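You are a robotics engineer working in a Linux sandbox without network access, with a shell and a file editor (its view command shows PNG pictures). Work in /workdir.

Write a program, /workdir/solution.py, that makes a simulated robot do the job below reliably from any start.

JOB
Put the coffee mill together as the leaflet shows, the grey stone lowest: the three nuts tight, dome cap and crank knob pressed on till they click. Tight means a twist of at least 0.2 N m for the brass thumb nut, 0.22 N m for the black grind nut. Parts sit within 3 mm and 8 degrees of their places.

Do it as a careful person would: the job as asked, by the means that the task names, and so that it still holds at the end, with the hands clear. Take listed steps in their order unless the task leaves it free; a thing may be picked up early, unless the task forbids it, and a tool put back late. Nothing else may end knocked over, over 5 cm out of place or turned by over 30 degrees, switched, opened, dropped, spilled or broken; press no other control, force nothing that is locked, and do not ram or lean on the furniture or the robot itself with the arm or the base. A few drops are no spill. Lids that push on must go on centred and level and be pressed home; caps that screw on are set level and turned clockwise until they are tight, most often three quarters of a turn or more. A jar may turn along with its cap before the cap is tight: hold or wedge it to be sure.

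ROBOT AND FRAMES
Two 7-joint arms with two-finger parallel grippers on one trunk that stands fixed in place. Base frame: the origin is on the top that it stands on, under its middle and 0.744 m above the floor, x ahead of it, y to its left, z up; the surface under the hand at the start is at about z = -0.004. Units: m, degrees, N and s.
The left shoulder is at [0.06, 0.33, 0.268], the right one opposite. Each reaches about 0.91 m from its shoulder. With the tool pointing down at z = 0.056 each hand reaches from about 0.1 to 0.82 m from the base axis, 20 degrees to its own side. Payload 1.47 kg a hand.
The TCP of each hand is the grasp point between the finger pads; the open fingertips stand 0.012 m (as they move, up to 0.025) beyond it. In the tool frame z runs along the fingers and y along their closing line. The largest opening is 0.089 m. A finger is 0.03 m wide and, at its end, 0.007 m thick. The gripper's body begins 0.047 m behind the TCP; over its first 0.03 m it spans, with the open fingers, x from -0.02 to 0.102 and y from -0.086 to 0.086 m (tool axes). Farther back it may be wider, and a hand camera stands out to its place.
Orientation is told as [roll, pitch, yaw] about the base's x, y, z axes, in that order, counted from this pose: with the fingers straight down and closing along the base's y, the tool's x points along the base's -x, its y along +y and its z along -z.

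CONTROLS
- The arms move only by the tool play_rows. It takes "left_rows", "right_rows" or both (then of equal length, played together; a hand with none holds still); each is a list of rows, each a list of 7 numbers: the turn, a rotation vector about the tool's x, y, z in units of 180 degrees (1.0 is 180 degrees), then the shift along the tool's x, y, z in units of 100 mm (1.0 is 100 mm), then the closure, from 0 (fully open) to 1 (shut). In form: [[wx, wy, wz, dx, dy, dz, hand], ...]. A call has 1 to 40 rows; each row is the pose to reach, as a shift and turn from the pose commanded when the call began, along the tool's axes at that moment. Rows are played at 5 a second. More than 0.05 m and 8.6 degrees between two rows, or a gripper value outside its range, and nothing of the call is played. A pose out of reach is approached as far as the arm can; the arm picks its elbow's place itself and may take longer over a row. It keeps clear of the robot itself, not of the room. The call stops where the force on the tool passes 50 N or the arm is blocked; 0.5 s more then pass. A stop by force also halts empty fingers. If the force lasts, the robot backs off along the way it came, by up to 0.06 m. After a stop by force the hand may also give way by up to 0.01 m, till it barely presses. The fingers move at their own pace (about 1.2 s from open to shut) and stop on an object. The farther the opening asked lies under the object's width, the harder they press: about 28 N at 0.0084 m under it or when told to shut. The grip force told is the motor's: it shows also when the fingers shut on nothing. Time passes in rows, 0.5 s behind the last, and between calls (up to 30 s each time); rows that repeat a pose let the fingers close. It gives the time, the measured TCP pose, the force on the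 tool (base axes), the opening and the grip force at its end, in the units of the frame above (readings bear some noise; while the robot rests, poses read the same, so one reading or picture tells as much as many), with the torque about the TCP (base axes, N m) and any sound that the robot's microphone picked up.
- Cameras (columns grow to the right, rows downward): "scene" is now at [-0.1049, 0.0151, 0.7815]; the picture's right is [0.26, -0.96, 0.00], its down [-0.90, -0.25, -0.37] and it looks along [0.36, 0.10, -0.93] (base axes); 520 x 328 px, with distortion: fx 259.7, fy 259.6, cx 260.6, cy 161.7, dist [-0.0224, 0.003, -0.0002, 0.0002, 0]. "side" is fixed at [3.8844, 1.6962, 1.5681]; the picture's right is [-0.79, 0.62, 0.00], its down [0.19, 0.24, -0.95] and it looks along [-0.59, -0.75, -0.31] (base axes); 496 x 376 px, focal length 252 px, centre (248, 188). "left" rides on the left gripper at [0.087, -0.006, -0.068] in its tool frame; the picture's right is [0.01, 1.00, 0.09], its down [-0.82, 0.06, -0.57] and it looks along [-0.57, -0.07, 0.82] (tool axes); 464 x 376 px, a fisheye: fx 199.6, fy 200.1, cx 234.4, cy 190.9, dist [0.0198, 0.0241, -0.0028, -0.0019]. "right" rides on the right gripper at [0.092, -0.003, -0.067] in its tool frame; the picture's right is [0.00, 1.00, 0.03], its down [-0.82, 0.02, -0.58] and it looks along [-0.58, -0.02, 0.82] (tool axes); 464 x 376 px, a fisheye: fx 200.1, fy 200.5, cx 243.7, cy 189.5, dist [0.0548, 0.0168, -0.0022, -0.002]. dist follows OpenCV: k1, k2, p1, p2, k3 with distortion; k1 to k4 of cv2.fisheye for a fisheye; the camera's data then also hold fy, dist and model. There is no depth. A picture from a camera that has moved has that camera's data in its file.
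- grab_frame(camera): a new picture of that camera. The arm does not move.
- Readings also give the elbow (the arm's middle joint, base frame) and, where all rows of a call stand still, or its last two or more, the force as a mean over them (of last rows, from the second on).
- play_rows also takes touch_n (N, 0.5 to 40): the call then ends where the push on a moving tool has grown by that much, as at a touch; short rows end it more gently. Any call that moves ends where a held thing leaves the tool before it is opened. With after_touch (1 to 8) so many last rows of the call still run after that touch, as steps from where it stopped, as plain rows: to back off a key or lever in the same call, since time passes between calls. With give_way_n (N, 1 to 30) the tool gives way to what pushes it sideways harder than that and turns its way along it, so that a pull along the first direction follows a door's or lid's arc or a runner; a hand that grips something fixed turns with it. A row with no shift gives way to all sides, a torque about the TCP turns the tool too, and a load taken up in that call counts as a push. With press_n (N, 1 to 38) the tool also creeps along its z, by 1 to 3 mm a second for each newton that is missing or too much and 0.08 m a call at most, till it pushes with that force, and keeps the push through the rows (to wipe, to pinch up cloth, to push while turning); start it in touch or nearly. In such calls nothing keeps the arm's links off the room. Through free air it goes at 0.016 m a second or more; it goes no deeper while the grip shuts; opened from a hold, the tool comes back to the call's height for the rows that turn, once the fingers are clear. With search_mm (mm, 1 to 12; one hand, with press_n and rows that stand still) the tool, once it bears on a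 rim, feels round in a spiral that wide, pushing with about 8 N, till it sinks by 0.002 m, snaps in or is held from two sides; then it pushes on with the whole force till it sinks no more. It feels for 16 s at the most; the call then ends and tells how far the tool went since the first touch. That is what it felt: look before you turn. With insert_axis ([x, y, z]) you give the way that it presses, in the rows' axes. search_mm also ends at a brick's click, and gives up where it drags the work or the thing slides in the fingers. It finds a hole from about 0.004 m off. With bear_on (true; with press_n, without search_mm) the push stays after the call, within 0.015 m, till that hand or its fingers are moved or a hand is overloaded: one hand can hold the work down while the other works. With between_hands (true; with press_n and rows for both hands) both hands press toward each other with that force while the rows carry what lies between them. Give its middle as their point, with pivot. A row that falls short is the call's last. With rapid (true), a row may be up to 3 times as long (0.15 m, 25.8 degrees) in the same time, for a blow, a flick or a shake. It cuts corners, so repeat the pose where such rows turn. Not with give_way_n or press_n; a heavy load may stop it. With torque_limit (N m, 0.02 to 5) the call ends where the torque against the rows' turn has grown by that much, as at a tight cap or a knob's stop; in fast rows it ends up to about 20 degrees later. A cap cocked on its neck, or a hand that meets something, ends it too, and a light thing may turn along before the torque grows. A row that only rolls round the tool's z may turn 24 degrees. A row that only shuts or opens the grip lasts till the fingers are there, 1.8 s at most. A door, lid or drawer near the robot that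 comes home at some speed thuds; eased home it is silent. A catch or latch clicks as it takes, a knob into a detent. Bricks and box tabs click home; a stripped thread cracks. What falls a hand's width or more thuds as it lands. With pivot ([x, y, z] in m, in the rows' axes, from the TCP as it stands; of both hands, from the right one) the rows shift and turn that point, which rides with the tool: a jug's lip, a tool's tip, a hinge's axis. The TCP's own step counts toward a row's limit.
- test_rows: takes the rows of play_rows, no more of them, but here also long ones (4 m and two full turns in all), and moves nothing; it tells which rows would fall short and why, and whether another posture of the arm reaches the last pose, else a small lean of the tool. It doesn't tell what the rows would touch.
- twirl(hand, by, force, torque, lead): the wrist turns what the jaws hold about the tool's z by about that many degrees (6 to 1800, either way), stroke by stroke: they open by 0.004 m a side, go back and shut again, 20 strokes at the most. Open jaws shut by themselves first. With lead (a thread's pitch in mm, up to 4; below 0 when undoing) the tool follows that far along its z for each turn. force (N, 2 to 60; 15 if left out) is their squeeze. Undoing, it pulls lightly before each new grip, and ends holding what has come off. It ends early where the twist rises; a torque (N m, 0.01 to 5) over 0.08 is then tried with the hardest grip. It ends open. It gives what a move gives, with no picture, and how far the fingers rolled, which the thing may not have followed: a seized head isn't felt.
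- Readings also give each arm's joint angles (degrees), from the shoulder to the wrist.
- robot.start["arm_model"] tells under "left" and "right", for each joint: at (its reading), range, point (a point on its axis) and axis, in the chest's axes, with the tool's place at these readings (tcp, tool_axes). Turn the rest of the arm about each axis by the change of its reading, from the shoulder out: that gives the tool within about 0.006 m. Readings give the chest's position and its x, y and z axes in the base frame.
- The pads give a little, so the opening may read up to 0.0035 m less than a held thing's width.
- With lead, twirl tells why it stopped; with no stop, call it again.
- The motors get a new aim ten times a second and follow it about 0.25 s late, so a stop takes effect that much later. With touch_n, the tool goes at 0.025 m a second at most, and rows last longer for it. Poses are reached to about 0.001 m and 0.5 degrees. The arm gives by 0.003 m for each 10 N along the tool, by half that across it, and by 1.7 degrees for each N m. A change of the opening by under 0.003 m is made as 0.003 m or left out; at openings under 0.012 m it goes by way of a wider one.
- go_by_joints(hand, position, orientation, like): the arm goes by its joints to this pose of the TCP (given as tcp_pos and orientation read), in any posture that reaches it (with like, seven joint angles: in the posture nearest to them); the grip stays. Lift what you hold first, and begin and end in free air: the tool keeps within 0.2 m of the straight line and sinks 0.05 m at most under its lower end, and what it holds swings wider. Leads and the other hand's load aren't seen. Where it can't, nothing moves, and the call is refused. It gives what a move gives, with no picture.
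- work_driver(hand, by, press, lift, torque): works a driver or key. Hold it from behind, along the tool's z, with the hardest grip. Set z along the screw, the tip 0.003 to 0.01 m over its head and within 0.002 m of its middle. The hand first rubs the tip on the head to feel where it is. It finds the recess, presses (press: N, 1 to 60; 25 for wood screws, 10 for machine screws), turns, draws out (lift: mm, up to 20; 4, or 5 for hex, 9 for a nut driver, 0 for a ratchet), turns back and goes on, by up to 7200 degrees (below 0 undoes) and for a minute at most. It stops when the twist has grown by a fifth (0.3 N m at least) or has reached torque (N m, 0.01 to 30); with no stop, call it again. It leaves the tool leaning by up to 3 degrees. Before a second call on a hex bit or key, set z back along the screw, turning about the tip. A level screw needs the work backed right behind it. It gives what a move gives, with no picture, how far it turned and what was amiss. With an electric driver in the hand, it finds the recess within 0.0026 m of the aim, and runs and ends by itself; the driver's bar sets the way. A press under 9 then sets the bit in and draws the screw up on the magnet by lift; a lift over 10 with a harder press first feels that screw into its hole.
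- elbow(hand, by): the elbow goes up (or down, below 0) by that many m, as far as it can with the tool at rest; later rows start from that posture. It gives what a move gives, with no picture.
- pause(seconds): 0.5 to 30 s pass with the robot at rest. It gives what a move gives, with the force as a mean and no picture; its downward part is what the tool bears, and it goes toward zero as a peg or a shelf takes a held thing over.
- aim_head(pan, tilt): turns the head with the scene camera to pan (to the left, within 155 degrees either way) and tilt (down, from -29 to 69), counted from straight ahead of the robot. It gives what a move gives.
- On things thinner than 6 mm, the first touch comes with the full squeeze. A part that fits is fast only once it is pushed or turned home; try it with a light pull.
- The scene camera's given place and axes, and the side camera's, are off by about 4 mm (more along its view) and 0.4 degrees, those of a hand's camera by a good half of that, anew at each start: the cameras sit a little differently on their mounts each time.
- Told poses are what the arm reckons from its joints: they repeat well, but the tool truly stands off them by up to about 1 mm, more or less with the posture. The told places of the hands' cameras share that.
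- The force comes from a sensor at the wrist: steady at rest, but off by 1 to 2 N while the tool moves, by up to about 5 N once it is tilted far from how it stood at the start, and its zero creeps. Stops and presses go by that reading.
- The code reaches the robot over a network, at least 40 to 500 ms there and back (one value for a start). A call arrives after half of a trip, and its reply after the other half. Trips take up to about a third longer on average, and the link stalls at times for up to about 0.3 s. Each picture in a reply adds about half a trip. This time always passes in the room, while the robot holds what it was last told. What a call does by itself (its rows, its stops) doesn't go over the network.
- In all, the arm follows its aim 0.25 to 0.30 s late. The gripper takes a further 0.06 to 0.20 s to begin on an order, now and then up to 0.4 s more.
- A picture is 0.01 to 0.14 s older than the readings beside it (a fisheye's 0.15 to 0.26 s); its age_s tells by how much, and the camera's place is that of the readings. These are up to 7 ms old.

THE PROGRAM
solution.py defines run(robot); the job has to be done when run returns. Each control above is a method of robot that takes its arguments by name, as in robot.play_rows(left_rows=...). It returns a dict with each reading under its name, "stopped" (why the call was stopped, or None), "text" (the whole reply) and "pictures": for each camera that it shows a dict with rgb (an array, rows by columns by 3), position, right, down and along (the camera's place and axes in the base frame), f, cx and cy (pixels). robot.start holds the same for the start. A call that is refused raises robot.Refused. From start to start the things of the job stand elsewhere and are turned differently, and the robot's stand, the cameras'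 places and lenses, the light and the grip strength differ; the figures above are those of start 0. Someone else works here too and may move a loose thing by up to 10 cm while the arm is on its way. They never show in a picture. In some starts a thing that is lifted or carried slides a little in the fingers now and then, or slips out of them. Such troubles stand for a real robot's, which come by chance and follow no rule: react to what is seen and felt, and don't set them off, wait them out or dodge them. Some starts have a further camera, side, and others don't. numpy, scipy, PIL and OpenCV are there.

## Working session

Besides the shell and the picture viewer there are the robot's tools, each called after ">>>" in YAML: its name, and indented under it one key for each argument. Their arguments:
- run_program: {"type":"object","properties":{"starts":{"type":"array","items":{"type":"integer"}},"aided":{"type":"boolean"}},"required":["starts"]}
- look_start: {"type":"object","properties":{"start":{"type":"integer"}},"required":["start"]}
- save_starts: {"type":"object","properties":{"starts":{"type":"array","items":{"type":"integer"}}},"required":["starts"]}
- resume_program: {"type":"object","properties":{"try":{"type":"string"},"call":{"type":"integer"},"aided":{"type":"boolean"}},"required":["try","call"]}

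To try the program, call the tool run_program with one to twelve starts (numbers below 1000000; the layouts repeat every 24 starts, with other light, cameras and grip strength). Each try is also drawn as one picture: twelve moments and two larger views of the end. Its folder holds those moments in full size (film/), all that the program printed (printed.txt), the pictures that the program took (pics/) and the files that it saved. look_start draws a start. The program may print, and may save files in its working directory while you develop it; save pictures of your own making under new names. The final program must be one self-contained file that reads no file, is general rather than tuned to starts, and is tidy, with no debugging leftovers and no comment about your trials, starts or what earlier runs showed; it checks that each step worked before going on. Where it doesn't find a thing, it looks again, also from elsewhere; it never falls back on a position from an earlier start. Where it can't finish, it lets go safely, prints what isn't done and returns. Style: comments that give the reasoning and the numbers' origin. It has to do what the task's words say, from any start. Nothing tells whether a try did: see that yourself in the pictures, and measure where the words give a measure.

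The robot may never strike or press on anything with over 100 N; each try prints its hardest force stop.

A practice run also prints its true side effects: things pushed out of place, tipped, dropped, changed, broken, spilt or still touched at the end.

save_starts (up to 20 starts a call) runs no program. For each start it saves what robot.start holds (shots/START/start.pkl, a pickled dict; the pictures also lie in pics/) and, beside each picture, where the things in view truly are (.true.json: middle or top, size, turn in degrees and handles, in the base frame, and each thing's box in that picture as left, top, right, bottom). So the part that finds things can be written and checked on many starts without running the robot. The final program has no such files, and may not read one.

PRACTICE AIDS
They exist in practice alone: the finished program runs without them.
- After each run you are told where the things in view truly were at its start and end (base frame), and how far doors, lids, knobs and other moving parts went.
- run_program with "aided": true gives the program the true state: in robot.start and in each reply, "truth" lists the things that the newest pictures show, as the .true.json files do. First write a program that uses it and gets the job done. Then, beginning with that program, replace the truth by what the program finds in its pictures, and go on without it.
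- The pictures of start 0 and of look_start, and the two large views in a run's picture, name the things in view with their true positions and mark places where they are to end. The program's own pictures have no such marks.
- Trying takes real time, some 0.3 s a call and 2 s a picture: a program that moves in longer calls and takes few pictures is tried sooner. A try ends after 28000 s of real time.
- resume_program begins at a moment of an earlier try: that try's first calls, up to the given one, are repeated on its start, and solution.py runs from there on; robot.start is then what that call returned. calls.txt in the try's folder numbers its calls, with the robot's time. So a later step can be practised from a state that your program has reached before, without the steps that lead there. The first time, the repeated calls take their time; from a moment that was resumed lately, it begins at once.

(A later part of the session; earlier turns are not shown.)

```bash
cd /workdir && cat src/j_job.py
```

```text
from i_plan import *  # DEV

# ----------------------------------------------------------------------------
# The job
# ----------------------------------------------------------------------------


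class Moved(Trouble):
    """A part is not where the plan took it to be."""


class Job:
    TIGHT = 0.32  # N m: the 0.2 and 0.22 asked for, and half as much again
    LEAST_TIGHT = 0.25  # N m: still enough where the fingers slip on the nut before that

    def __init__(self, robot):
        self.robot = robot
        self.arms = [Arm(robot, name) for name in ('left', 'right')]
        self.world = self.planner = None
        self.active = None  # the arm that is not parked
        self.load = None  # the part in its fingers, and the tool's pose in the part's frame

    # Getting about

    def swing(self, arm, *place):
        """Goes straight in polar terms. Only for heights above the leaflet, which is the tallest thing."""
        arm.move([arm.from_polar(*step) for step in polar_line(arm.polar(arm.aim), np.array(place, float), 40)])

    def park(self):
        arm, self.active = self.active, None
        if arm:
            place = 70 * arm.outward, 420, 420, 0, 0
            if self.world:
                self.travel(arm, arm.from_polar(*place), hand_points(round(arm.opening)))
            else:
                self.swing(arm, *place)

    def use(self, arm):
        """Only one arm is over the table at a time."""
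        if arm is not self.active:
            self.park()
            self.active = arm

    def approachable(self, arm, tool, hand):
        way = self.world.route(arm, arm.aim, tool, hand)
        if way:
            self.use(arm)
        return bool(way) and arm.allows(way + [tool])

    def travel(self, arm, goal, hand):
        way = self.world.route(arm, arm.aim, goal, hand)
        if way is None:
            raise Trouble('there is no clear way')
        for leg in (way[:1], way[1:], [goal]):  # separate calls, so that no corner is cut
            if not np.allclose(leg[-1], arm.aim, atol=0.01):
                arm.move(arm.line(leg[0]) + leg[1:])

    def go(self, arm, goal, opening):
        """Takes the empty hand to the goal, with the fingers that far open."""
        self.use(arm)
        hand = np.r_[hand_points(round(arm.opening)), hand_points(round(opening))]
        arm.grip(opening, wait=False)
        self.travel(arm, goal, hand)
        if abs(arm.opening - opening) > 3:
            arm.grip(opening)
        arm.true_up()

    def easiest(self, choices, opening, least=10):
        """Of (arm, tool pose) choices, those that the empty hand can go to, the easiest first."""
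        costs = [(self.planner.strain(arm, tool, opening, opening, least) + 2 * (arm is not self.active)
                  + norm(rotation_vector(inverse(arm.aim) @ tool)) / 150, (arm, tool)) for arm, tool in choices]
        for cost, (arm, tool) in sorted(costs, key=first_item):
            if cost < np.inf and self.approachable(arm, tool, hand_points(round(opening))):
                yield arm, tool

    def reach_for(self, point, opening, above, arms=None):
        """Brings an upright hand over the point; returns the arm and the pose with the fingertips on the point."""
        self.planner.redraw(())
        tools = [tool_pose(point + UP * (fingertip(opening) + above), side) for side in range(0, 360, 30)]
        for arm, tool in self.easiest(itertools.product(arms or self.arms, tools), opening, 6):
            self.go(arm, tool, opening)
            return arm, shift(z=-above) @ tool
        raise Trouble('it is out of reach')

    # Looking

    def get_ready(self):
        for arm in self.arms:
            arm.play(arm.line(shift(z=max(0, 400 - arm.aim[2, 3])) @ arm.aim))
        for arm in sorted(self.arms, key=lambda arm: -arm.aim[1, 3] * arm.outward):
            self.use(arm)
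            bearing = max(arm.polar(arm.aim)[0] * arm.outward, -10)
            if not any(arm.unfold(arm.from_polar((bearing + more) * arm.outward, 400, 420, 0, 0)) for more in (0, 25, 50)):
                raise Trouble('an arm cannot raise its elbow')
        self.park()

    def survey(self, steps=(0,)):
        """Pictures of the whole table, from two arcs about each shoulder, over the top of the leaflet."""
        views = []
        for arm in self.arms:
            self.park()
            self.use(arm)
            arm.grip(FULL_OPENING, wait=False)
            for bearing, distance in [(b, 500) for b in (42, 14, -14, -42)] + [(b, 250) for b in (-65, -20, 30, 85)]:
                for step in steps:
                    self.swing(arm, bearing * arm.outward, distance + step, 340, 0, -25)
                    views.append(arm.look())
        return views

    def look_at(self, point, height, count):
        """Pictures of a point from different sides, the hand about that high above it."""
        self.planner.redraw(())
        choices = [(arm, tool_pose(point, side, tilt) @ shift(z=-height - more)) for arm in self.arms
                   for side in range(0, 360, 30) for tilt, more in ((0, 0), (20, 0), (-25, 70), (-45, 100))]
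        views = []
        for _ in range(count):
            for arm, tool in self.easiest(choices, FULL_OPENING):
                self.go(arm, tool, FULL_OPENING)
                views.append(arm.look())
                choices = [choice for choice in choices if choice[1][:3, 1] @ tool[:3, 1] < 0.1]
                break
        return views

    def measure_mill(self, survey):
        """Calibrates each hand's camera on the mill, from all round it and by touching the spindle."""
        world, spindle_tops = self.world, {}
        views = [view for arm in self.arms
                 for view in nearest_views([view for view in survey if view.arm is arm], world.mill[:3, 3], 3)]
        tip = apply(world.mill, UP * SPINDLE_TOP * world.scale)
        for arm in reversed(self.arms):
            bearing = azimuth(tip - arm.shoulder)
            for twist, tilt in ((-135, 0), (-45, -30), (45, 0), (135, -30), (135, 20), (-45, 20)):
                choices = [(arm, tool_pose(tip + UP * 35, bearing + twist + more, tilt)) for more in (0, -20, 20)]
                for _, tool in self.easiest(choices, FULL_OPENING):
                    self.go(arm, tool, FULL_OPENING)
                    views.append(arm.look())
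                    break
            try:
                _, tool = self.reach_for(tip, 0, 20, [arm])
            except Trouble:
                continue  # this arm will not work at the mill
            if arm.feel(shift(z=-15) @ tool, 3, 3) > 0.5:
                spindle_tops[arm] = arm.tool[2, 3] - fingertip(0)
            arm.rise(25)
        world.scale = calibrate(views, self.arms, world.mill, world.scale, spindle_tops)
        world.mill = between(*(arm.mill for arm in self.arms), 0.5)

    def take_stock(self):
        L.tag = 'survey'  # DEV
        if restore(self, Planner): return  # DEV
        self.get_ready()
        for steps in ((0, 40), (60, 100)):
            pairs = self.survey(steps)
            support, mill, scale = find_slab(pairs[::2], BODY, 'dark', -4.0, (15, 15, 4, 5, 0.04))
            if support > 0.3:
                break
        else:
            raise Trouble('the mill was not found')
        world = self.world = World(pairs, mill, scale)
        self.planner, views = Planner(world, self.arms, self.approachable), pairs[::2]
        L.tag = 'calibrate'  # DEV
        self.measure_mill(views)
        world.board = find_board(views, BOARD.scaled(world.scale), world.table_z)
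        world.loose = [Part(kind.scaled(world.scale)) for kind in KINDS]
        world.redraw()
        # Big parts first, and plain ones before doubtful ones: each one found rules out its place.
        by_size = sorted(world.loose, key=lambda part: -np.prod(np.ptp(part.kind.shape.points, axis=0)[:2]))
        for part in by_size:
            score, pose = search(views, world, part.kind)
            part.pose = pose if score > PLAIN_MATCH else None
            log_part('seen', Part(part.kind, pose), score)  # DEV
        for part in by_size:
            if part.pose is None:
                self.confirm(part, views)
        log_state(self)  # DEV

    def confirm(self, part, views, near=None):
        """Finds the part in the pictures and makes sure of it from close by."""
        L.tag = 'confirm ' + part.kind.name  # DEV
        wrong = []
        while part.pose is None and len(wrong) < 3:
            score, pose = search(views, self.world, part.kind, near, wrong)
            log_part('guess', Part(part.kind, pose), score)  # DEV
            if score < WEAK_MATCH * 0.7:
                break
            wrong.append(Part(part.kind, pose))
            part.pose = pose
            self.recognise(part, self.look_at(part.middle, 100, 2) or views)
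        return part.pose is not None

    def recognise(self, part, views, rests=None):
        """Updates the part's pose from close pictures, or forgets it if the part is not there."""
        score, pose = max((locate(views, self.world, part.kind, part.middle, rest)
                           for rest in rests or part.kind.rests), key=first_item)
        log_part('close', Part(part.kind, pose), score)  # DEV
        part.pose = pose if score > WEAK_MATCH else None

    def find(self, part):
        """Looks for a part where it was last, and then all over the table."""
        L.tag = 'find ' + part.kind.name  # DEV
        if part.last_seen is not None:
            spot = np.r_[part.last_seen[:2], self.world.table_z]
            if self.confirm(part, self.look_at(spot, 230, 3), spot):
                return
        views = self.survey((np.random.default_rng(int(self.arms[0].reply['clock'])).uniform(0, 80),))
        self.world.redraw()
        if not self.confirm(part, views):
            raise Trouble('it was not found')

    # Taking parts and setting them down

    def pick(self, part, grasp):
        """Takes the part up; returns the tool's pose in the part's frame."""
        arm, kind, planned = grasp.arm, part.kind, part.pose
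        L.tag = 'pick ' + kind.name  # DEV
        self.world.redraw()
        self.go(arm, shift(z=HOVER) @ planned @ grasp.hold, grasp.opening)
        part.last_seen = part.middle
        views = [arm.look()]
        self.recognise(part, views, [part.rest])
        if part.pose is None:
            raise Moved('it is no longer there')
        # Of the turns that look alike, take the one that the plan was made for.
        turned = azimuth(part.pose[:3, 1]) - azimuth(planned[:3, 1])
        error = wrap(turned, kind.period_at(part.rest) or 1e-6)
        part.pose = shift(*part.middle) @ turn(z=error - turned) @ shift(*-part.middle) @ part.pose
        if norm(part.middle - part.last_seen) > 5 or abs(error) > 10:
            raise Moved('it lies otherwise')
        tool = part.pose @ grasp.hold
        arm.move(arm.line(shift(z=HOVER - 5) @ tool))
        if arm.feel(tool, 5) > 3:
            raise Trouble('the hand met something on its way down')
        views.append(arm.look())
        part.pose = refine(views, kind, part.pose, 1.0)
        log_part('final', part, match(views[1:], kind.shape, part.pose)[0])  # DEV
        if match(views[1:], kind.shape, part.pose)[0] < WEAK_MATCH / 2:
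            raise Moved('it is not between the fingers')
        arm.grip(0)
        held = inverse(arm.tool) @ part.pose
        if len(kind.sides) <= 4 and kind.name != 'crank' or part.rest % 180:
            held[:3, :3] = grasp.hold[:3, :3].T  # flat faces are squared up by the fingers
        held[1, 3] = 0  # and every part is centred
        self.load = part, inverse(held)
        part.pose = None
        self.check_load(arm)
        log_held(self, arm, 'gripped')  # DEV
        arm.rise(30, 10)
        return inverse(held)

    def check_load(self, arm):
        part, _ = self.load
        if not -5 < arm.opening - part.kind.width < 3:  # the pads give by up to 3.5 mm
            raise Trouble('it is not held')

    def carry(self, arm, pose):
        """Takes the held part to the pose; returns the hold as it is on arrival."""
        part, hold = self.load
        self.world.redraw()
        self.travel(arm, pose @ hold, laden_hand(part.kind, hold))
        arm.true_up()
        self.check_load(arm)
        self.load = part, hold_seen(arm.look(), part.kind, hold)
        log_held(self, arm, 'arrived', hold)  # DEV
        return self.load[1]

    def let_go(self, arm, pose):
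        part, self.load = self.load[0], None
        arm.grip(max(arm.opening, part.kind.width) + 10)
        part.pose, part.last_seen = pose, arm.tool[:3, 3]

    def set_down(self, arm, pose):
        L.tag = 'set ' + self.load[0].kind.name  # DEV
        hold = self.carry(arm, shift(z=30) @ pose)
        arm.move(arm.line(shift(z=25) @ pose @ hold))
        arm.feel(shift(z=-8) @ pose @ hold, 3, 4)
        self.let_go(arm, pose)
        arm.rise(HOVER, 15)

    def free_hand(self):
        """After trouble: sets down what is held, if that can be done, and draws the hand back."""
        arm = self.active
        if arm is None:
            return
        if self.load and arm.opening > 5:
            part, hold = self.load
            try:
                self.check_load(arm)
                arm.feel(shift(z=HOVER) @ arm.aim, 12)
                self.planner.redraw(())
                pose = self.planner.resting_place(Part(part.kind, arm.tool @ inverse(hold)), arm, hold)
                if pose is not None:
                    return self.set_down(arm, pose)
            except Trouble:
                pass
            if self.load and arm.opening > 5:
                arm.feel(shift(z=self.world.table_z - arm.aim[2, 3]) @ arm.aim)
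        if self.load:
            self.let_go(arm, None)
        elif arm.closure == 1 and arm.opening > 5:
            arm.grip(arm.opening + 10)
        arm.play(arm.line(shift(z=HOVER) @ arm.aim, 15))

    # Mounting

    def seats(self, kind):
        """The poses in the mill's frame that the part may be lowered to."""
        scale = self.world.scale
        if kind.name == 'drawer':
            places = [shift(0, (FRONT + DRAWER_HALF - DRAWER_OUT) * scale, kind.seat + 1)]
        elif kind.name == 'thumb nut':
            taken = [apply(inverse(self.world.mill), part.middle)[0] for part in self.world.mounted]
            places = [shift(x * scale, 0, kind.seat) for x in (STUD_X, -STUD_X) if all(x * other < 900 for other in taken)]
        elif kind.name == 'knob':
            places = [turn(z=self.crank_turn()) @ shift(CRANK_PIN * scale, 0, kind.seat)]
        else:
            places = [shift(z=kind.seat)]
        start = 0 if kind.period else -azimuth((self.world.mill @ places[0])[:3, 0])
        return [place @ turn(z=start + yaw) for place in places for yaw in range(0, 360, kind.period or 15)]

    def thread_on(self, arm, seat):
        """Lowers the held part over its spindle, stud or pin, and lets go of it."""
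        part, _ = self.load
        kind = part.kind
        L.tag = 'put ' + kind.name  # DEV
        clear = self.world.support(seat[:3, 3]) - seat[2, 3] + 6
        hold = self.carry(arm, shift(z=clear + 8) @ seat)
        tool = shift(z=kind.short) @ seat @ hold
        arm.move(arm.line(shift(z=clear) @ seat @ hold))
        # The holes leave 0.6 mm all round, about as much as the cameras are off.
        # So where the part comes to bear too early, the hand feels round for the hole.
        for spiral in (3, 3, 5, 7, None):
            arm.feel(shift(z=tool[2, 3] - 3 - arm.aim[2, 3]) @ arm.aim)
            self.check_load(arm)
            if arm.tool[2, 3] - tool[2, 3] > 3.5 and spiral:
                arm.play([arm.aim] * 3, press_n=6, search_mm=spiral, insert_axis=(-arm.aim[2, :3]).tolist())
            log('gap', kind.name, spiral, (arm.tool - tool)[:3, 3])  # DEV
            if arm.tool[2, 3] - tool[2, 3] <= 3.5:
                break
        else:
            raise Trouble('it does not go down to its seat')
        log_held(self, arm, 'seated')  # DEV
        self.let_go(arm, self.world.mill @ inverse(arm.mill) @ seat)

    def slide_drawer(self, arm, entry):
        part, _ = self.load
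        L.tag = 'put drawer'  # DEV
        scale, inward = self.world.scale, entry[:3, 1]
        hold = self.carry(arm, shift(z=25) @ entry)
        arm.move(arm.line(shift(z=15) @ entry @ hold))
        arm.feel(shift(z=-6) @ entry @ hold, 3, 3)
        start = shift(z=1) @ arm.aim
        arm.move([shift(z=4) @ start, start])  # a single millimetre might be left out
        # The slot leaves 1.1 mm on either side. Where a corner catches, try beside it.
        for aside in (0, 1.5, -1.5, 3, -3):
            lane = shift(*entry[:3, 0] * aside) @ start
            arm.move(arm.line(lane, 10))
            if arm.feel(shift(*inward * (DRAWER_OUT - DRAWER_IN) * scale) @ lane, 6, 3) < 15:
                break
        else:
            arm.move(arm.line(start, 10))
            raise Trouble('it does not go into its slot')
        home = shift(*inward * DRAWER_OUT * scale - UP) @ entry
        self.let_go(arm, self.world.mill @ inverse(arm.mill) @ home)
        arm.move(arm.line(shift(*-inward * 4) @ lane))

    def shut_drawer(self, part):
        """Pushes on its knob with the shut fingers: with their edge, or else with their back."""
        self.planner.redraw([part])
        scale, run_up = self.world.scale, DRAWER_IN + 15
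        knob = np.array([0, FRONT + DRAWER_HALF - DRAWER_KNOB, PLATE + 15]) * scale + UP * fingertip(0)
        arms = sorted(self.arms, key=lambda arm: arm is not self.active)
        for arm, (side, thickness) in itertools.product(arms, ((-90, 15), (0, 5.5), (180, 5.5))):
            start, shut, beyond = (arm.mill @ tool_pose(knob - [0, thickness + back, 0], side)
                                   for back in (run_up, 0, -12))
            if (sum(self.planner.strain(arm, tool, 0, 0) for tool in (start, shut)) < np.inf
                    and self.approachable(arm, start, hand_points(0))):
                break
        else:
            raise Trouble('no hand can push it shut')
        self.go(arm, shift(z=30) @ start, 0)
        arm.feel(start)
        short = arm.feel(beyond, 10, 4) - 12
        log('drawer short', short, side)  # DEV
        if short > 1.5:
            short = arm.feel(beyond, 35, 2) - 12
        arm.move(arm.line(start))
        if short > 2.5:
            raise Trouble('it does not shut')

    def turning_room(self, part):
        """The arm with the longest free stroke about a nut: (arm, tool at its start, degrees)."""
        self.planner.redraw([part])
        width, strokes = part.kind.width, []
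        for arm in self.arms:
            point = apply(arm.mill @ inverse(self.world.mill) @ part.pose, UP * (3 + fingertip(width)))
            tools = [tool_pose(point, azimuth(point - arm.shoulder) + twist) for twist in range(150, -151, -10)]
            for free, run in itertools.groupby(tools, lambda tool: self.planner.strain(
                    arm, tool, width, width + 10) < np.inf):
                run = list(run)[1:-1]
                if free and len(run) > 3:
                    strokes.append((arm, run[0], 10 * (len(run) - 1)))
        for arm, tool, stroke in sorted(strokes, key=lambda found: -found[2] - 50 * (found[0] is self.active)):
            while stroke >= 30 and self.approachable(arm, tool, hand_points(round(width + 10))):
                if self.approachable(arm, tool @ turn(z=stroke), hand_points(round(width + 10))):
                    return arm, tool, stroke
                stroke -= 30
        raise Trouble('there is no room to turn it')

    def screw_down(self, part):
        """Runs a nut down its thread of 1 mm pitch, stroke by stroke, and pulls it tight."""
        kind = part.kind
        L.tag = 'screw ' + kind.name  # DEV
        arm, seated, stroke = self.turning_room(part)
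        self.go(arm, shift(z=30) @ seated, kind.width + 10)
        start = shift(z=kind.short) @ seated
        if arm.feel(start, 5) > 2:
            raise Trouble('the fingers do not get round it')
        angles = np.linspace(0, stroke, int(np.ceil(stroke / 20)) + 1)
        for _ in range(int(12 * 360 / stroke)):  # over twice the turns that the thread takes
            slack = arm.twist
            arm.grip(0)
            if not -5 < arm.opening - kind.width < 3:
                raise Trouble('it is not on its thread')
            sink = min(1 / 360, (start[2, 3] - seated[2, 3]) / stroke)
            if arm.play([start @ turn(z=angle) @ shift(z=sink * angle) for angle in angles[1:]], torque_limit=0.15):
                left = stroke - rotation_vector(inverse(start) @ arm.aim @ turn(z=10))[2] % 360 + 10
                if self.pull_tight(arm, slack, left + 10):
                    return arm.grip(kind.width + 10)
            arm.grip(kind.width + 10)
            start = start @ shift(z=sink * stroke)
            turned = rotation_vector(inverse(start) @ arm.aim @ turn(z=10))[2] % 360 - 10
            arm.move([start @ turn(z=angle) for angle in np.linspace(turned, 0, int(turned / 20) + 2)[1:]])
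        raise Trouble('it does not get tight')

    def pull_tight(self, arm, slack, room):
        """After a stop the arm springs back, so the last of the turn is made in small steps."""
        twists = []
        while len(twists) < min(room, 75) / 3 and max(twists, default=0) < self.TIGHT:
            arm.play([arm.aim @ turn(z=3)])
            twists.append(arm.twist - slack)
        log('twists', np.array(twists))  # DEV
        return max(twists, default=0) >= (self.LEAST_TIGHT if len(twists) >= 15 else self.TIGHT)

    def press_home(self, part):
        """A part slides in the fingers before it clicks, so the shut fingertips push on its top."""
        L.tag = 'press ' + part.kind.name  # DEV
        top = apply(self.active.mill @ inverse(self.world.mill) @ part.pose, UP * part.kind.height)
        arm, tool = self.reach_for(top, 0, 15)
        arm.feel(shift(z=-5) @ tool, 4, 3)
        first_touch = arm.tool[2, 3]
        for force in (12, 18, 24, 30, 38):
            arm.feel(shift(z=-22) @ tool, force, 1.5)
            clicked = 'snap' in str(arm.reply.get('heard'))
            log('press', force, first_touch - tool[2, 3], arm.tool[2, 3] - tool[2, 3], arm.reply.get('heard'))  # DEV
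            if clicked:
                return
        raise Trouble('it does not click')

    def crank_turn(self):
        """How far the mounted crank is turned from its place."""
        L.tag = 'crank'  # DEV
        crank = next(part for part in self.world.mounted if part.kind.name == 'crank')
        views = self.look_at(apply(crank.pose, [50, 0, 10]), 90, 2)
        if not views:
            raise Trouble('the crank cannot be seen')

        def posed(view, angle):
            return view.arm.mill @ turn(z=angle) @ shift(z=crank.kind.seat)

        rough = max(range(-60, 61), key=lambda angle: sum(
            outline_support([view], crank.kind.shape, posed(view, angle)) for view in views))
        fine, = fit(lambda q: [(view, crank.kind.shape, inverse(view.camera) @ posed(view, rough + q[0]), ())
                                    for view in views], [1.0], (2, 1.5, 1.5))
        crank.pose = self.world.mill @ turn(z=rough + fine) @ shift(z=crank.kind.seat)
        log_part('crank', crank, rough + fine)  # DEV
        return rough + fine

    def carry_out(self, plan):
        log('PLAN', plan.part.kind.name, plan.grasp.arm.name, 'mount' if plan.mounts else plan.goal[:2, 3], round(plan.grasp.cost, 1), plan.grasp.arm.polar(plan.part.pose @ plan.grasp.hold), plan.grasp.arm.polar(self.world.mill @ plan.goal @ plan.grasp.hold))  # DEV
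        arm = plan.grasp.arm
        self.pick(plan.part, plan.grasp)
        if not plan.mounts:
            return self.set_down(arm, self.world.mill @ plan.goal)
        (self.slide_drawer if plan.part.kind.name == 'drawer' else self.thread_on)(arm, arm.mill @ plan.goal)
        self.world.loose.remove(plan.part)
        self.world.mounted.append(plan.part)

    def persist(self, step, done, tries):
        """Repeats a step until it is done; gives up after so many troubles."""
        for _ in range(4 * tries):
            try:
                step()
                if done():
                    return
            except (Trouble, self.robot.Refused) as trouble:
                log('TROUBLE', L.tag, repr(trouble))  # DEV
                self.free_hand()
                tries -= 0.5 if isinstance(trouble, Moved) else 1
                if tries <= 0:
                    raise
        raise Trouble('it gets no nearer to its place')

    def mount(self, part):
        seats = self.seats(part.kind)

        def advance():
            for lost in self.world.loose:
                if lost.pose is None and (lost is part or lost.last_seen is not None):
                    self.find(lost)
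            plan = self.planner.next_move(part, seats)
            if plan is None:
                raise Trouble('no hand can bring it to its place')
            self.carry_out(plan)

        self.persist(advance, lambda: part in self.world.mounted, 6)
        fasten = {'drawer': self.shut_drawer, 'thumb nut': self.screw_down, 'grind nut': self.screw_down,
                  'cap': self.press_home, 'knob': self.press_home}.get(part.kind.name)
        if fasten:
            self.persist(lambda: fasten(part), lambda: True, 3)
        self.active.rise(40, 15)
        log_state(self)  # DEV


def run(robot):
    robot = Counting(robot)  # DEV
    job, to_do = Job(robot), [kind.name for kind in KINDS]
    try:
        job.take_stock()
        for part in list(job.world.loose):
            job.mount(part)
            to_do.remove(part.kind.name)
    except (Trouble, robot.Refused) as trouble:
        print(f'Stopped at the {to_do[0]}: {trouble}. Not done: {", ".join(to_do)}.')
    job.park()
    log_end(job)  # DEV
```

```bash
cd /workdir && cat src/i_plan.py src/g_world.py
```

```text
from h_find import *  # DEV

# ----------------------------------------------------------------------------
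# Choosing how to take a part and where to take it
# ----------------------------------------------------------------------------

HOVER = 55.0  # the hand looks at a part from this far above its grasp
DRAWER_OUT, DRAWER_IN = 86.0, 32.0  # from home: where it is lowered, and where the fingers have to let go


@dataclass(eq=False)
class Grasp:
    arm: Arm
    hold: np.ndarray  # the tool's pose in the part's frame
    opening: float  # on the way down to the part
    cost: float


@dataclass
class Plan:
    part: Part
    grasp: Grasp
    goal: np.ndarray  # the part's pose afterwards, in the mill's frame
    mounts: bool  # or is it only set down on the table?


def holding_pose(part, side, tilt, height):
    """The tool's pose with the fingertips' edge across the part's axis at that height on it."""
    kind = part.kind
    # The drawer is taken near its front, so that it can go half way in.
    anchor = apply(part.pose, [0, -kind.width / 2 * (kind.name == 'drawer'), height])
    # Tilted, a corner of the 30 mm wide fingers is lowest; it has to keep 1.5 mm off the ground.
    drop = anchor[2] - apply(part.pose, kind.shape.points)[:, 2].min() - 1.5
    aside = np.sign(tilt) * np.clip(15 - drop / max(np.sin(np.radians(abs(tilt))), 0.01), 0, 13)
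    return (tool_pose(anchor, azimuth(part.pose[:3, 1]) - 90 + side, tilt)
            @ shift(-aside, 0, -fingertip(kind.width)))


def laden_hand(kind, hold):
    return np.r_[hand_points(round(kind.width)), apply(inverse(hold), kind.shape.edge[::2])]


class Planner:
    # What it costs to come closer to something than each of MARGINS.
    CRAMP = np.array([0, 0, 5, 2, 0.8, 0.4])
    SHIFT_TILTS = (0, 15, -15, 25, -25, 35, -35, -45, -55)  # beyond 35 the camera meets the table

    def __init__(self, world, arms, approachable):
        self.world, self.arms, self.approachable = world, arms, approachable
        self.strains = {}

    def strain(self, arm, tool, width, opening, least=2):
        """How awkward it is to grip or let go at the pose; infinite where the arm does
        not get there from above or keeps less than the least margin from other things."""
        key = arm, (tool.round(2) + 0.0).tobytes(), round(opening), least
        if key not in self.strains:
            self.strains[key] = np.inf
            if arm.reaches(tool) and arm.reaches(shift(z=HOVER) @ tool):
                hand = np.r_[hand_points(round(opening)), hand_points(round(width))]
                hits = self.world.hits(self.world.arm_points(arm, tool, hand))
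                _, distance, _, twist, _ = arm.polar(tool)
                if not hits[MARGINS.index(least)]:
                    self.strains[key] = (self.CRAMP @ ((hits > 0) + hits / 100)
                                         + (twist / 160) ** 4 + ((distance - 450) / 250) ** 2)
        return self.strains[key]

    def redraw(self, without):
        self.world.redraw(without)
        self.strains = {}

    def grasps(self, part, tilts, least):
        """The ways to take a part as it lies, the easiest first."""
        kind, found = part.kind, []
        lying = part.rest % 180
        for arm, side, tilt in itertools.product(self.arms, (0, 180) if lying else kind.sides, tilts):
            height = max(kind.hold, min(0.55 * kind.height, 10)) if tilt else kind.hold
            if part.rest == 180:
                height = kind.height / 2
            # Fingertips can only reach below a part that lies on the board's rib.
            for height, spare in itertools.product({height, max(height, 0.3)}, (20, 10)):
                tool = holding_pose(part, side, tilt, height)
                opening = kind.width + spare
                cost = self.strain(arm, tool, kind.width, opening, least)
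                if cost < np.inf and kind.shape.distance(
                        apply(inverse(part.pose) @ tool, hand_points(round(opening))[::2])).min() > 2:
                    cost += (2 * (spare < 20) + 4 * (kind.hold < 0 < height) + abs(tilt - tilts[0]) / 20
                             + norm(rotation_vector(inverse(arm.aim) @ tool)) / 150)
                    found.append(Grasp(arm, inverse(part.pose) @ tool, opening, cost))
        return sorted(found, key=lambda grasp: grasp.cost)

    def options(self, part, grasps, goals, mounts):
        """The plans that join one of the grasps with one of the goals, the easiest first."""
        width, found = part.kind.width, []
        for grasp, goal in itertools.product(grasps, goals):
            # Set down with tilted fingers, a part may have to fall the last 3 mm.
            tool = shift(z=0 if mounts else 3) @ self.world.mill @ goal @ grasp.hold
            if -60 < side_and_tilt(tool)[1] < 40:
                cost = grasp.cost + self.strain(grasp.arm, tool, width, width + 10, 2 if mounts else 10)
                if mounts and part.kind.name == 'drawer':
                    slide = self.world.mill[:3, 1] * (DRAWER_OUT - DRAWER_IN) * self.world.scale
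                    cost += self.strain(grasp.arm, shift(*slide) @ tool, width, width + 10)
                found.append((cost, Plan(part, grasp, goal, mounts)))
        return [plan for cost, plan in sorted(found, key=first_item) if cost < np.inf]

    def first_workable(self, plans, refused):
        """The first plan that the robot agrees to; `refused` gathers the tool poses that it does not."""
        for plan in plans:
            grasp, goal = plan.grasp, self.world.mill @ plan.goal
            ends = ((plan.part.pose @ grasp.hold, hand_points(round(grasp.opening))),
                    (goal @ grasp.hold, laden_hand(plan.part.kind, grasp.hold)))
            if len(refused) < 60 and not any(arm is grasp.arm and np.allclose(tool, other, atol=0.05)
                                             for tool, _ in ends for arm, other in refused):
                barred = next((tool for tool, hand in ends if not self.approachable(grasp.arm, tool, hand)), None)
                if barred is None:
                    return plan
                refused.append((grasp.arm, barred))
        return None

    def onward(self, part, seats, least):
        """Takes an upright part to one of its seats, and turns any other a quarter turn nearer to upright."""
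        nearer = [rest for rest in part.kind.rests if rest < part.rest]
        if nearer:
            return self.to_table(part, (), least, max(nearer))
        return self.first_workable(self.options(part, self.grasps(part, part.kind.tilts, least), seats, True), [])

    def free_spots(self, part):
        """Places on the table with room all round, near the mill and handy for both arms."""
        world = self.world
        points = grid(z=world.table_z)
        free = world.table & (world.charts[0][cells(world.ground, points)] < world.table_z)
        free &= ~self.in_drawer_lane(points)
        score = (np.minimum(ndimage.distance_transform_edt(free) * COARSE, 130)
                 - 0.1 * norm(points - world.mill[:3, 3]) - 0.05 * norm(points - part.middle))
        for arm in self.arms:
            score -= 0.25 * np.maximum(np.abs(norm((points - arm.shoulder)[..., :2]) - 460) - 140, 0)
        for _ in range(8):
            spot = points[np.unravel_index(score.argmax(), score.shape)]
            score[norm(points - spot) < 90] = -np.inf
            yield spot

    def goals_at(self, spot, kind, rest):
        poses = [shift(*spot) @ turn(z=yaw) @ kind.resting(rest) for yaw in range(0, 360, 15)]
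        return [inverse(self.world.mill) @ pose for pose in poses
                if self.world.depth(apply(pose, kind.shape.edge), MARGINS.index(16)) < 0]

    def resting_place(self, part, arm, hold):
        """Where a part that is in the hand can be set down, or None."""
        for rest, spot in itertools.product(sorted(part.kind.rests), self.free_spots(part)):
            goals = self.goals_at(spot, part.kind, rest)
            for plan in self.options(part, [Grasp(arm, hold, part.kind.width, 0)], goals, False)[:3]:
                if self.approachable(arm, self.world.mill @ plan.goal @ hold, laden_hand(part.kind, hold)):
                    return self.world.mill @ plan.goal
        return None

    def in_drawer_lane(self, points):
        """Whether the points are where the drawer, and the fingers beside it, still have to pass."""
        x, y, _ = np.moveaxis(apply(inverse(self.world.mill), points), -1, 0) / self.world.scale
        return (np.abs(x) < 60) & (y < FRONT) & (y > -175) & (not self.world.mounted)

    def to_table(self, part, seats, least, rest=None):
        """Sets the part down elsewhere; if seats are given, then so that it can go onward from there."""
        world, kind = self.world, part.kind
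        rest = part.rest if rest is None else rest
        grasps, refused = self.grasps(part, self.SHIFT_TILTS, least), []
        for spot in self.free_spots(part):
            goals = self.goals_at(spot, kind, rest)
            for _ in range(6 if kind.period > 90 or rest else 1):
                plan = self.first_workable(self.options(part, grasps, goals, False), refused)
                if plan is None:
                    break
                if not seats or self.onward(Part(kind, world.mill @ plan.goal), seats, 2):
                    return plan
                goals = [goal for goal in goals if goal[:3, 1] @ plan.goal[:3, 1] < 0.8]
        return None

    def make_room(self, part, seats, least):
        """Moves another part that lies where the hand has to go."""
        self.redraw(self.world.loose)
        plan = self.onward(part, seats, least) or self.to_table(part, seats, least)
        if plan is None:
            return None
        hand = np.r_[hand_points(round(plan.grasp.opening)), laden_hand(part.kind, plan.grasp.hold)]
        swept = np.vstack([apply(pose @ plan.grasp.hold, hand) for pose in (part.pose, self.world.mill @ plan.goal)])
        for other in self.world.loose:
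            if (other is not part and other.pose is not None
                    and other.kind.shape.distance(apply(inverse(other.pose), swept)).min() < 12):
                plan = self.out_of_the_way(other)
                if plan:
                    return plan
        return None

    def out_of_the_way(self, part):
        self.redraw([part])
        return self.to_table(part, (), 6) or self.to_table(part, (), 2)

    def next_move(self, part, seats):
        """The next move that brings the part nearer to one of its seats, or None."""
        for other in self.world.loose:
            if other is not part and other.pose is not None and self.in_drawer_lane(
                    apply(other.pose, other.kind.shape.edge)).any():
                return self.out_of_the_way(other)
        for least in (6, 2):
            self.redraw([part])
            for way in (self.onward, self.to_table, self.make_room):
                plan = way(part, seats, least)
                if plan:
                    return plan
        return None
from f_scene import *  # DEV

# ----------------------------------------------------------------------------
# What stands where, as maps of height, and ways through it
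# ----------------------------------------------------------------------------

FINE = 2.0  # the cell of the height maps
MARGINS = (0, 2, 6, 10, 16, 24)  # there is a map with everything widened by each of these

# The robot's own post and the arms' feet, as its cameras show them.
ROBOT = ([rod(56, 0, 130), box(-130, 25, -35, 35, 0, 900)]
         + [solid + [60, y, 0] for y in (330, -330)
            for solid in (box(-90, 77, -62, 62, 0, 1), rod(64, 0, 40), rod(55, 0, 340))])


@lru_cache(maxsize=None)
def hand_points(opening):
    """Points all over the gripper, its camera and the wrist, in the tool frame."""
    # The outer knuckles swing with the fingers' 55 mm links.
    swing = np.degrees(np.arcsin((FULL_OPENING / 2 - 9) / 55) - np.arcsin((opening / 2 - 9) / 55))
    knuckle = apply(shift(0, 35, -91) @ turn(x=swing), np.r_[box(-6, 6, 0, 36, 0, 10), box(-6, 6, 30, 51, 18, 40)])
    solids = gripper_solids(opening) + [
        knuckle, knuckle * [1, -1, 1], box(-58, -35, -17, 17, -118, -83), box(76, 107, -22, 22, -100, -60),
        np.r_[box(35, 40, -18, 18, -135, -120), box(78, 100, -18, 18, -110, -95)], rod(46, -230, -110)]
    shape = Shape([(solid, None) for solid in solids], spacing=7)
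    return np.r_[shape.edge, shape.skin, shape.points]


def draw(chart, solids, pose=np.eye(4)):
    """Raises a height map to the tops of convex solids."""
    for solid in solids:
        points = apply(pose, solid)
        corners = np.array(cells(chart, points)[::-1], np.int32).T.copy()
        inside = cv2.fillConvexPoly(np.zeros(chart.shape, np.uint8), cv2.convexHull(corners), 1) > 0
        chart[inside] = np.maximum(chart[inside], points[:, 2].max())
    return chart


def polar_line(first, last, step):
    """Places from one to another in Arm.polar's terms, a row apart."""
    bearing, distance, height, twist, tilt = last - first
    length = norm([np.radians(bearing) * max(first[1], last[1]), distance, height])
    return np.linspace(first, last, int(max(length / step, np.hypot(bearing + twist, tilt) / 8)) + 2)[1:]


class World:
    NOTHING = -50.0  # the height of empty cells; the table itself is checked apart
    CARRY_HEIGHT = 60.0  # clears a part that someone has moved, and is no long way to fall
    LINK = rod(48, -48, -48)[::4]  # the underside of the arm's joints and tubes

    def __init__(self, views, mill, scale):
        """Starts from pairs of pictures of the whole table."""
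        self.mill, self.scale, self.board = mill, scale, None
        self.loose, self.mounted = [], []
        self.table = self._table_top(views[::2])
        self.others = self._other_things(stereo_heights(views))
        self.redraw()

    @property
    def table_z(self):
        return self.mill[2, 3]

    def _table_top(self, views):
        blue = (mosaic(views, grid(z=self.table_z), 'table') > 0.6).astype(np.uint8)
        labels, _ = ndimage.label(cv2.erode(blue, disc(3)))
        sizes = np.bincount(labels[labels > 0])
        patches = np.argwhere(sizes[labels] > sizes.max() / 10)  # the things on it cut it up
        return cv2.fillConvexPoly(np.zeros_like(blue), cv2.convexHull(patches[:, ::-1].astype(np.int32)), 1) > 0

    def _other_things(self, heights):
        """The leaflet, the pot and the like: all that is taller or bulkier than a part."""
        known = draw(draw(np.full_like(heights, self.NOTHING), ROBOT), BODY.scaled(self.scale).corners, self.mill)
        heights[cv2.dilate(known, disc(6)) > 30] = self.NOTHING
        heights[cv2.dilate(known, disc(25)) > 300] = self.NOTHING  # the arm moves between its two pictures
        heights = cv2.morphologyEx(heights, cv2.MORPH_CLOSE, disc(2))
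        labels, _ = ndimage.label(heights > self.table_z + 60)
        tall = (labels > 0) & ((np.bincount(labels.ravel())[labels] * COARSE ** 2 > 75 ** 2)
                               | np.isin(labels, labels[heights > self.table_z + 130]))
        # Plain faces leave gaps, which are closed. Below 60 mm the things are continued
        # at the leaflet's slope of 60 degrees, and 10 mm are added for the map's error.
        heights = cv2.morphologyEx(np.where(tall, heights, self.NOTHING), cv2.MORPH_CLOSE, disc(8))
        foot = self.table_z + 55 - 1.7 * COARSE * ndimage.distance_transform_edt(~tall)
        heights = np.maximum(cv2.dilate(heights, disc(1)) + 10, foot)
        return heights[cells(heights, grid(FINE))].astype(np.float32)

    def fixtures(self, without=()):
        """The shapes and poses of what a part may lie on."""
        return ([(BODY.scaled(self.scale), self.mill)]
                + ([(BOARD.scaled(self.scale), self.board)] if self.board is not None else [])
                + [(part.kind.shape, part.pose) for part in self.mounted if part not in without])

    def redraw(self, without=()):
        self.ground = np.full_like(self.others, self.NOTHING)
        for shape, pose in self.fixtures(without):
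            draw(self.ground, shape.corners, pose)
        self.fixed = draw(np.maximum(self.ground, self.others), ROBOT)
        chart = self.fixed.copy()
        for part in self.loose:
            if part.pose is not None and part not in without:
                draw(chart, part.kind.shape.corners, part.pose)
        self.charts = [chart]
        for step in np.diff(MARGINS):
            self.charts.append(cv2.dilate(self.charts[-1], disc(int(step / FINE))))

    def support(self, points):
        """The height of the surface under the points."""
        return np.maximum(self.ground[cells(self.ground, points)], self.table_z)

    def shows(self, view, points):
        """Which points are in the picture with nothing tall in front of them."""
        shown = view.free(view.pixels(points))
        for share in np.arange(0.06, 0.95, 0.06):
            ray = points + (view.camera[:3, 3] - points) * share
            shown &= self.fixed[cells(self.fixed, ray)] < ray[..., 2]
        return shown

    def arm_points(self, arm, tool, hand):
        """The hand's points and those of the forearm in the base frame."""
        points, posture = [apply(tool, hand)], arm.posture(tool)
        if posture:
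            elbow, wrist, _ = posture
            points += [self.LINK + centre for centre in (apply(tool, -UP * arm.HAND), *np.linspace(wrist, elbow, 8))]
        return np.vstack(points)

    def depth(self, points, level):
        """How far the points reach down into the things, these widened by MARGINS[level]."""
        return (self.charts[level][cells(self.ground, points)] - points[:, 2]).max()

    def hits(self, points):
        """For each of MARGINS, how many of the points come closer than that to something."""
        index, heights = cells(self.ground, points), points[:, 2]
        return np.array([np.count_nonzero(np.maximum(chart[index], self.table_z) > heights) for chart in self.charts])

    def route(self, arm, start, goal, hand):
        """Poses from above the start to above the goal, over one hump and no higher than
        needed, with the widest margin that can be kept. None where there is no way."""
        first, last = arm.polar(start), arm.polar(goal)
        for level, detour in itertools.product((5, 3, 1), (None, 430, 330, 530)):
            corners = [first, last]
            if detour:
                corners[1:1] = [np.r_[end[0], detour, end[2:]] for end in corners]
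            way = np.vstack([first] + [polar_line(a, np.r_[b[:2], a[2], b[3:]], 25)
                                       for a, b in zip(corners, corners[1:])])
            way[:, 2] = min(first[2], last[2])
            needed = []
            for place in way:
                points = self.arm_points(arm, arm.from_polar(*place), hand)
                needed.append(place[2] + max(self.depth(points, level) + 20,
                                             self.table_z + self.CARRY_HEIGHT - points[:, 2].min()))
            needed = ndimage.maximum_filter1d(needed, 3)
            needed[[0, -1]] = np.maximum(needed[[0, -1]], (first[2], last[2]))
            hump = np.minimum(np.maximum.accumulate(needed), np.maximum.accumulate(needed[::-1])[::-1])
            steps = np.arange(len(way))
            way[:, 2] = (hump - 30 * np.abs(steps - steps[:, None])).max(1)
            poses = [arm.from_polar(*place) for place in way]
            if way[:, 2].max() < 480 and all(arm.reaches(pose, 174) for pose in poses[1:]):
                return poses
        return None
```

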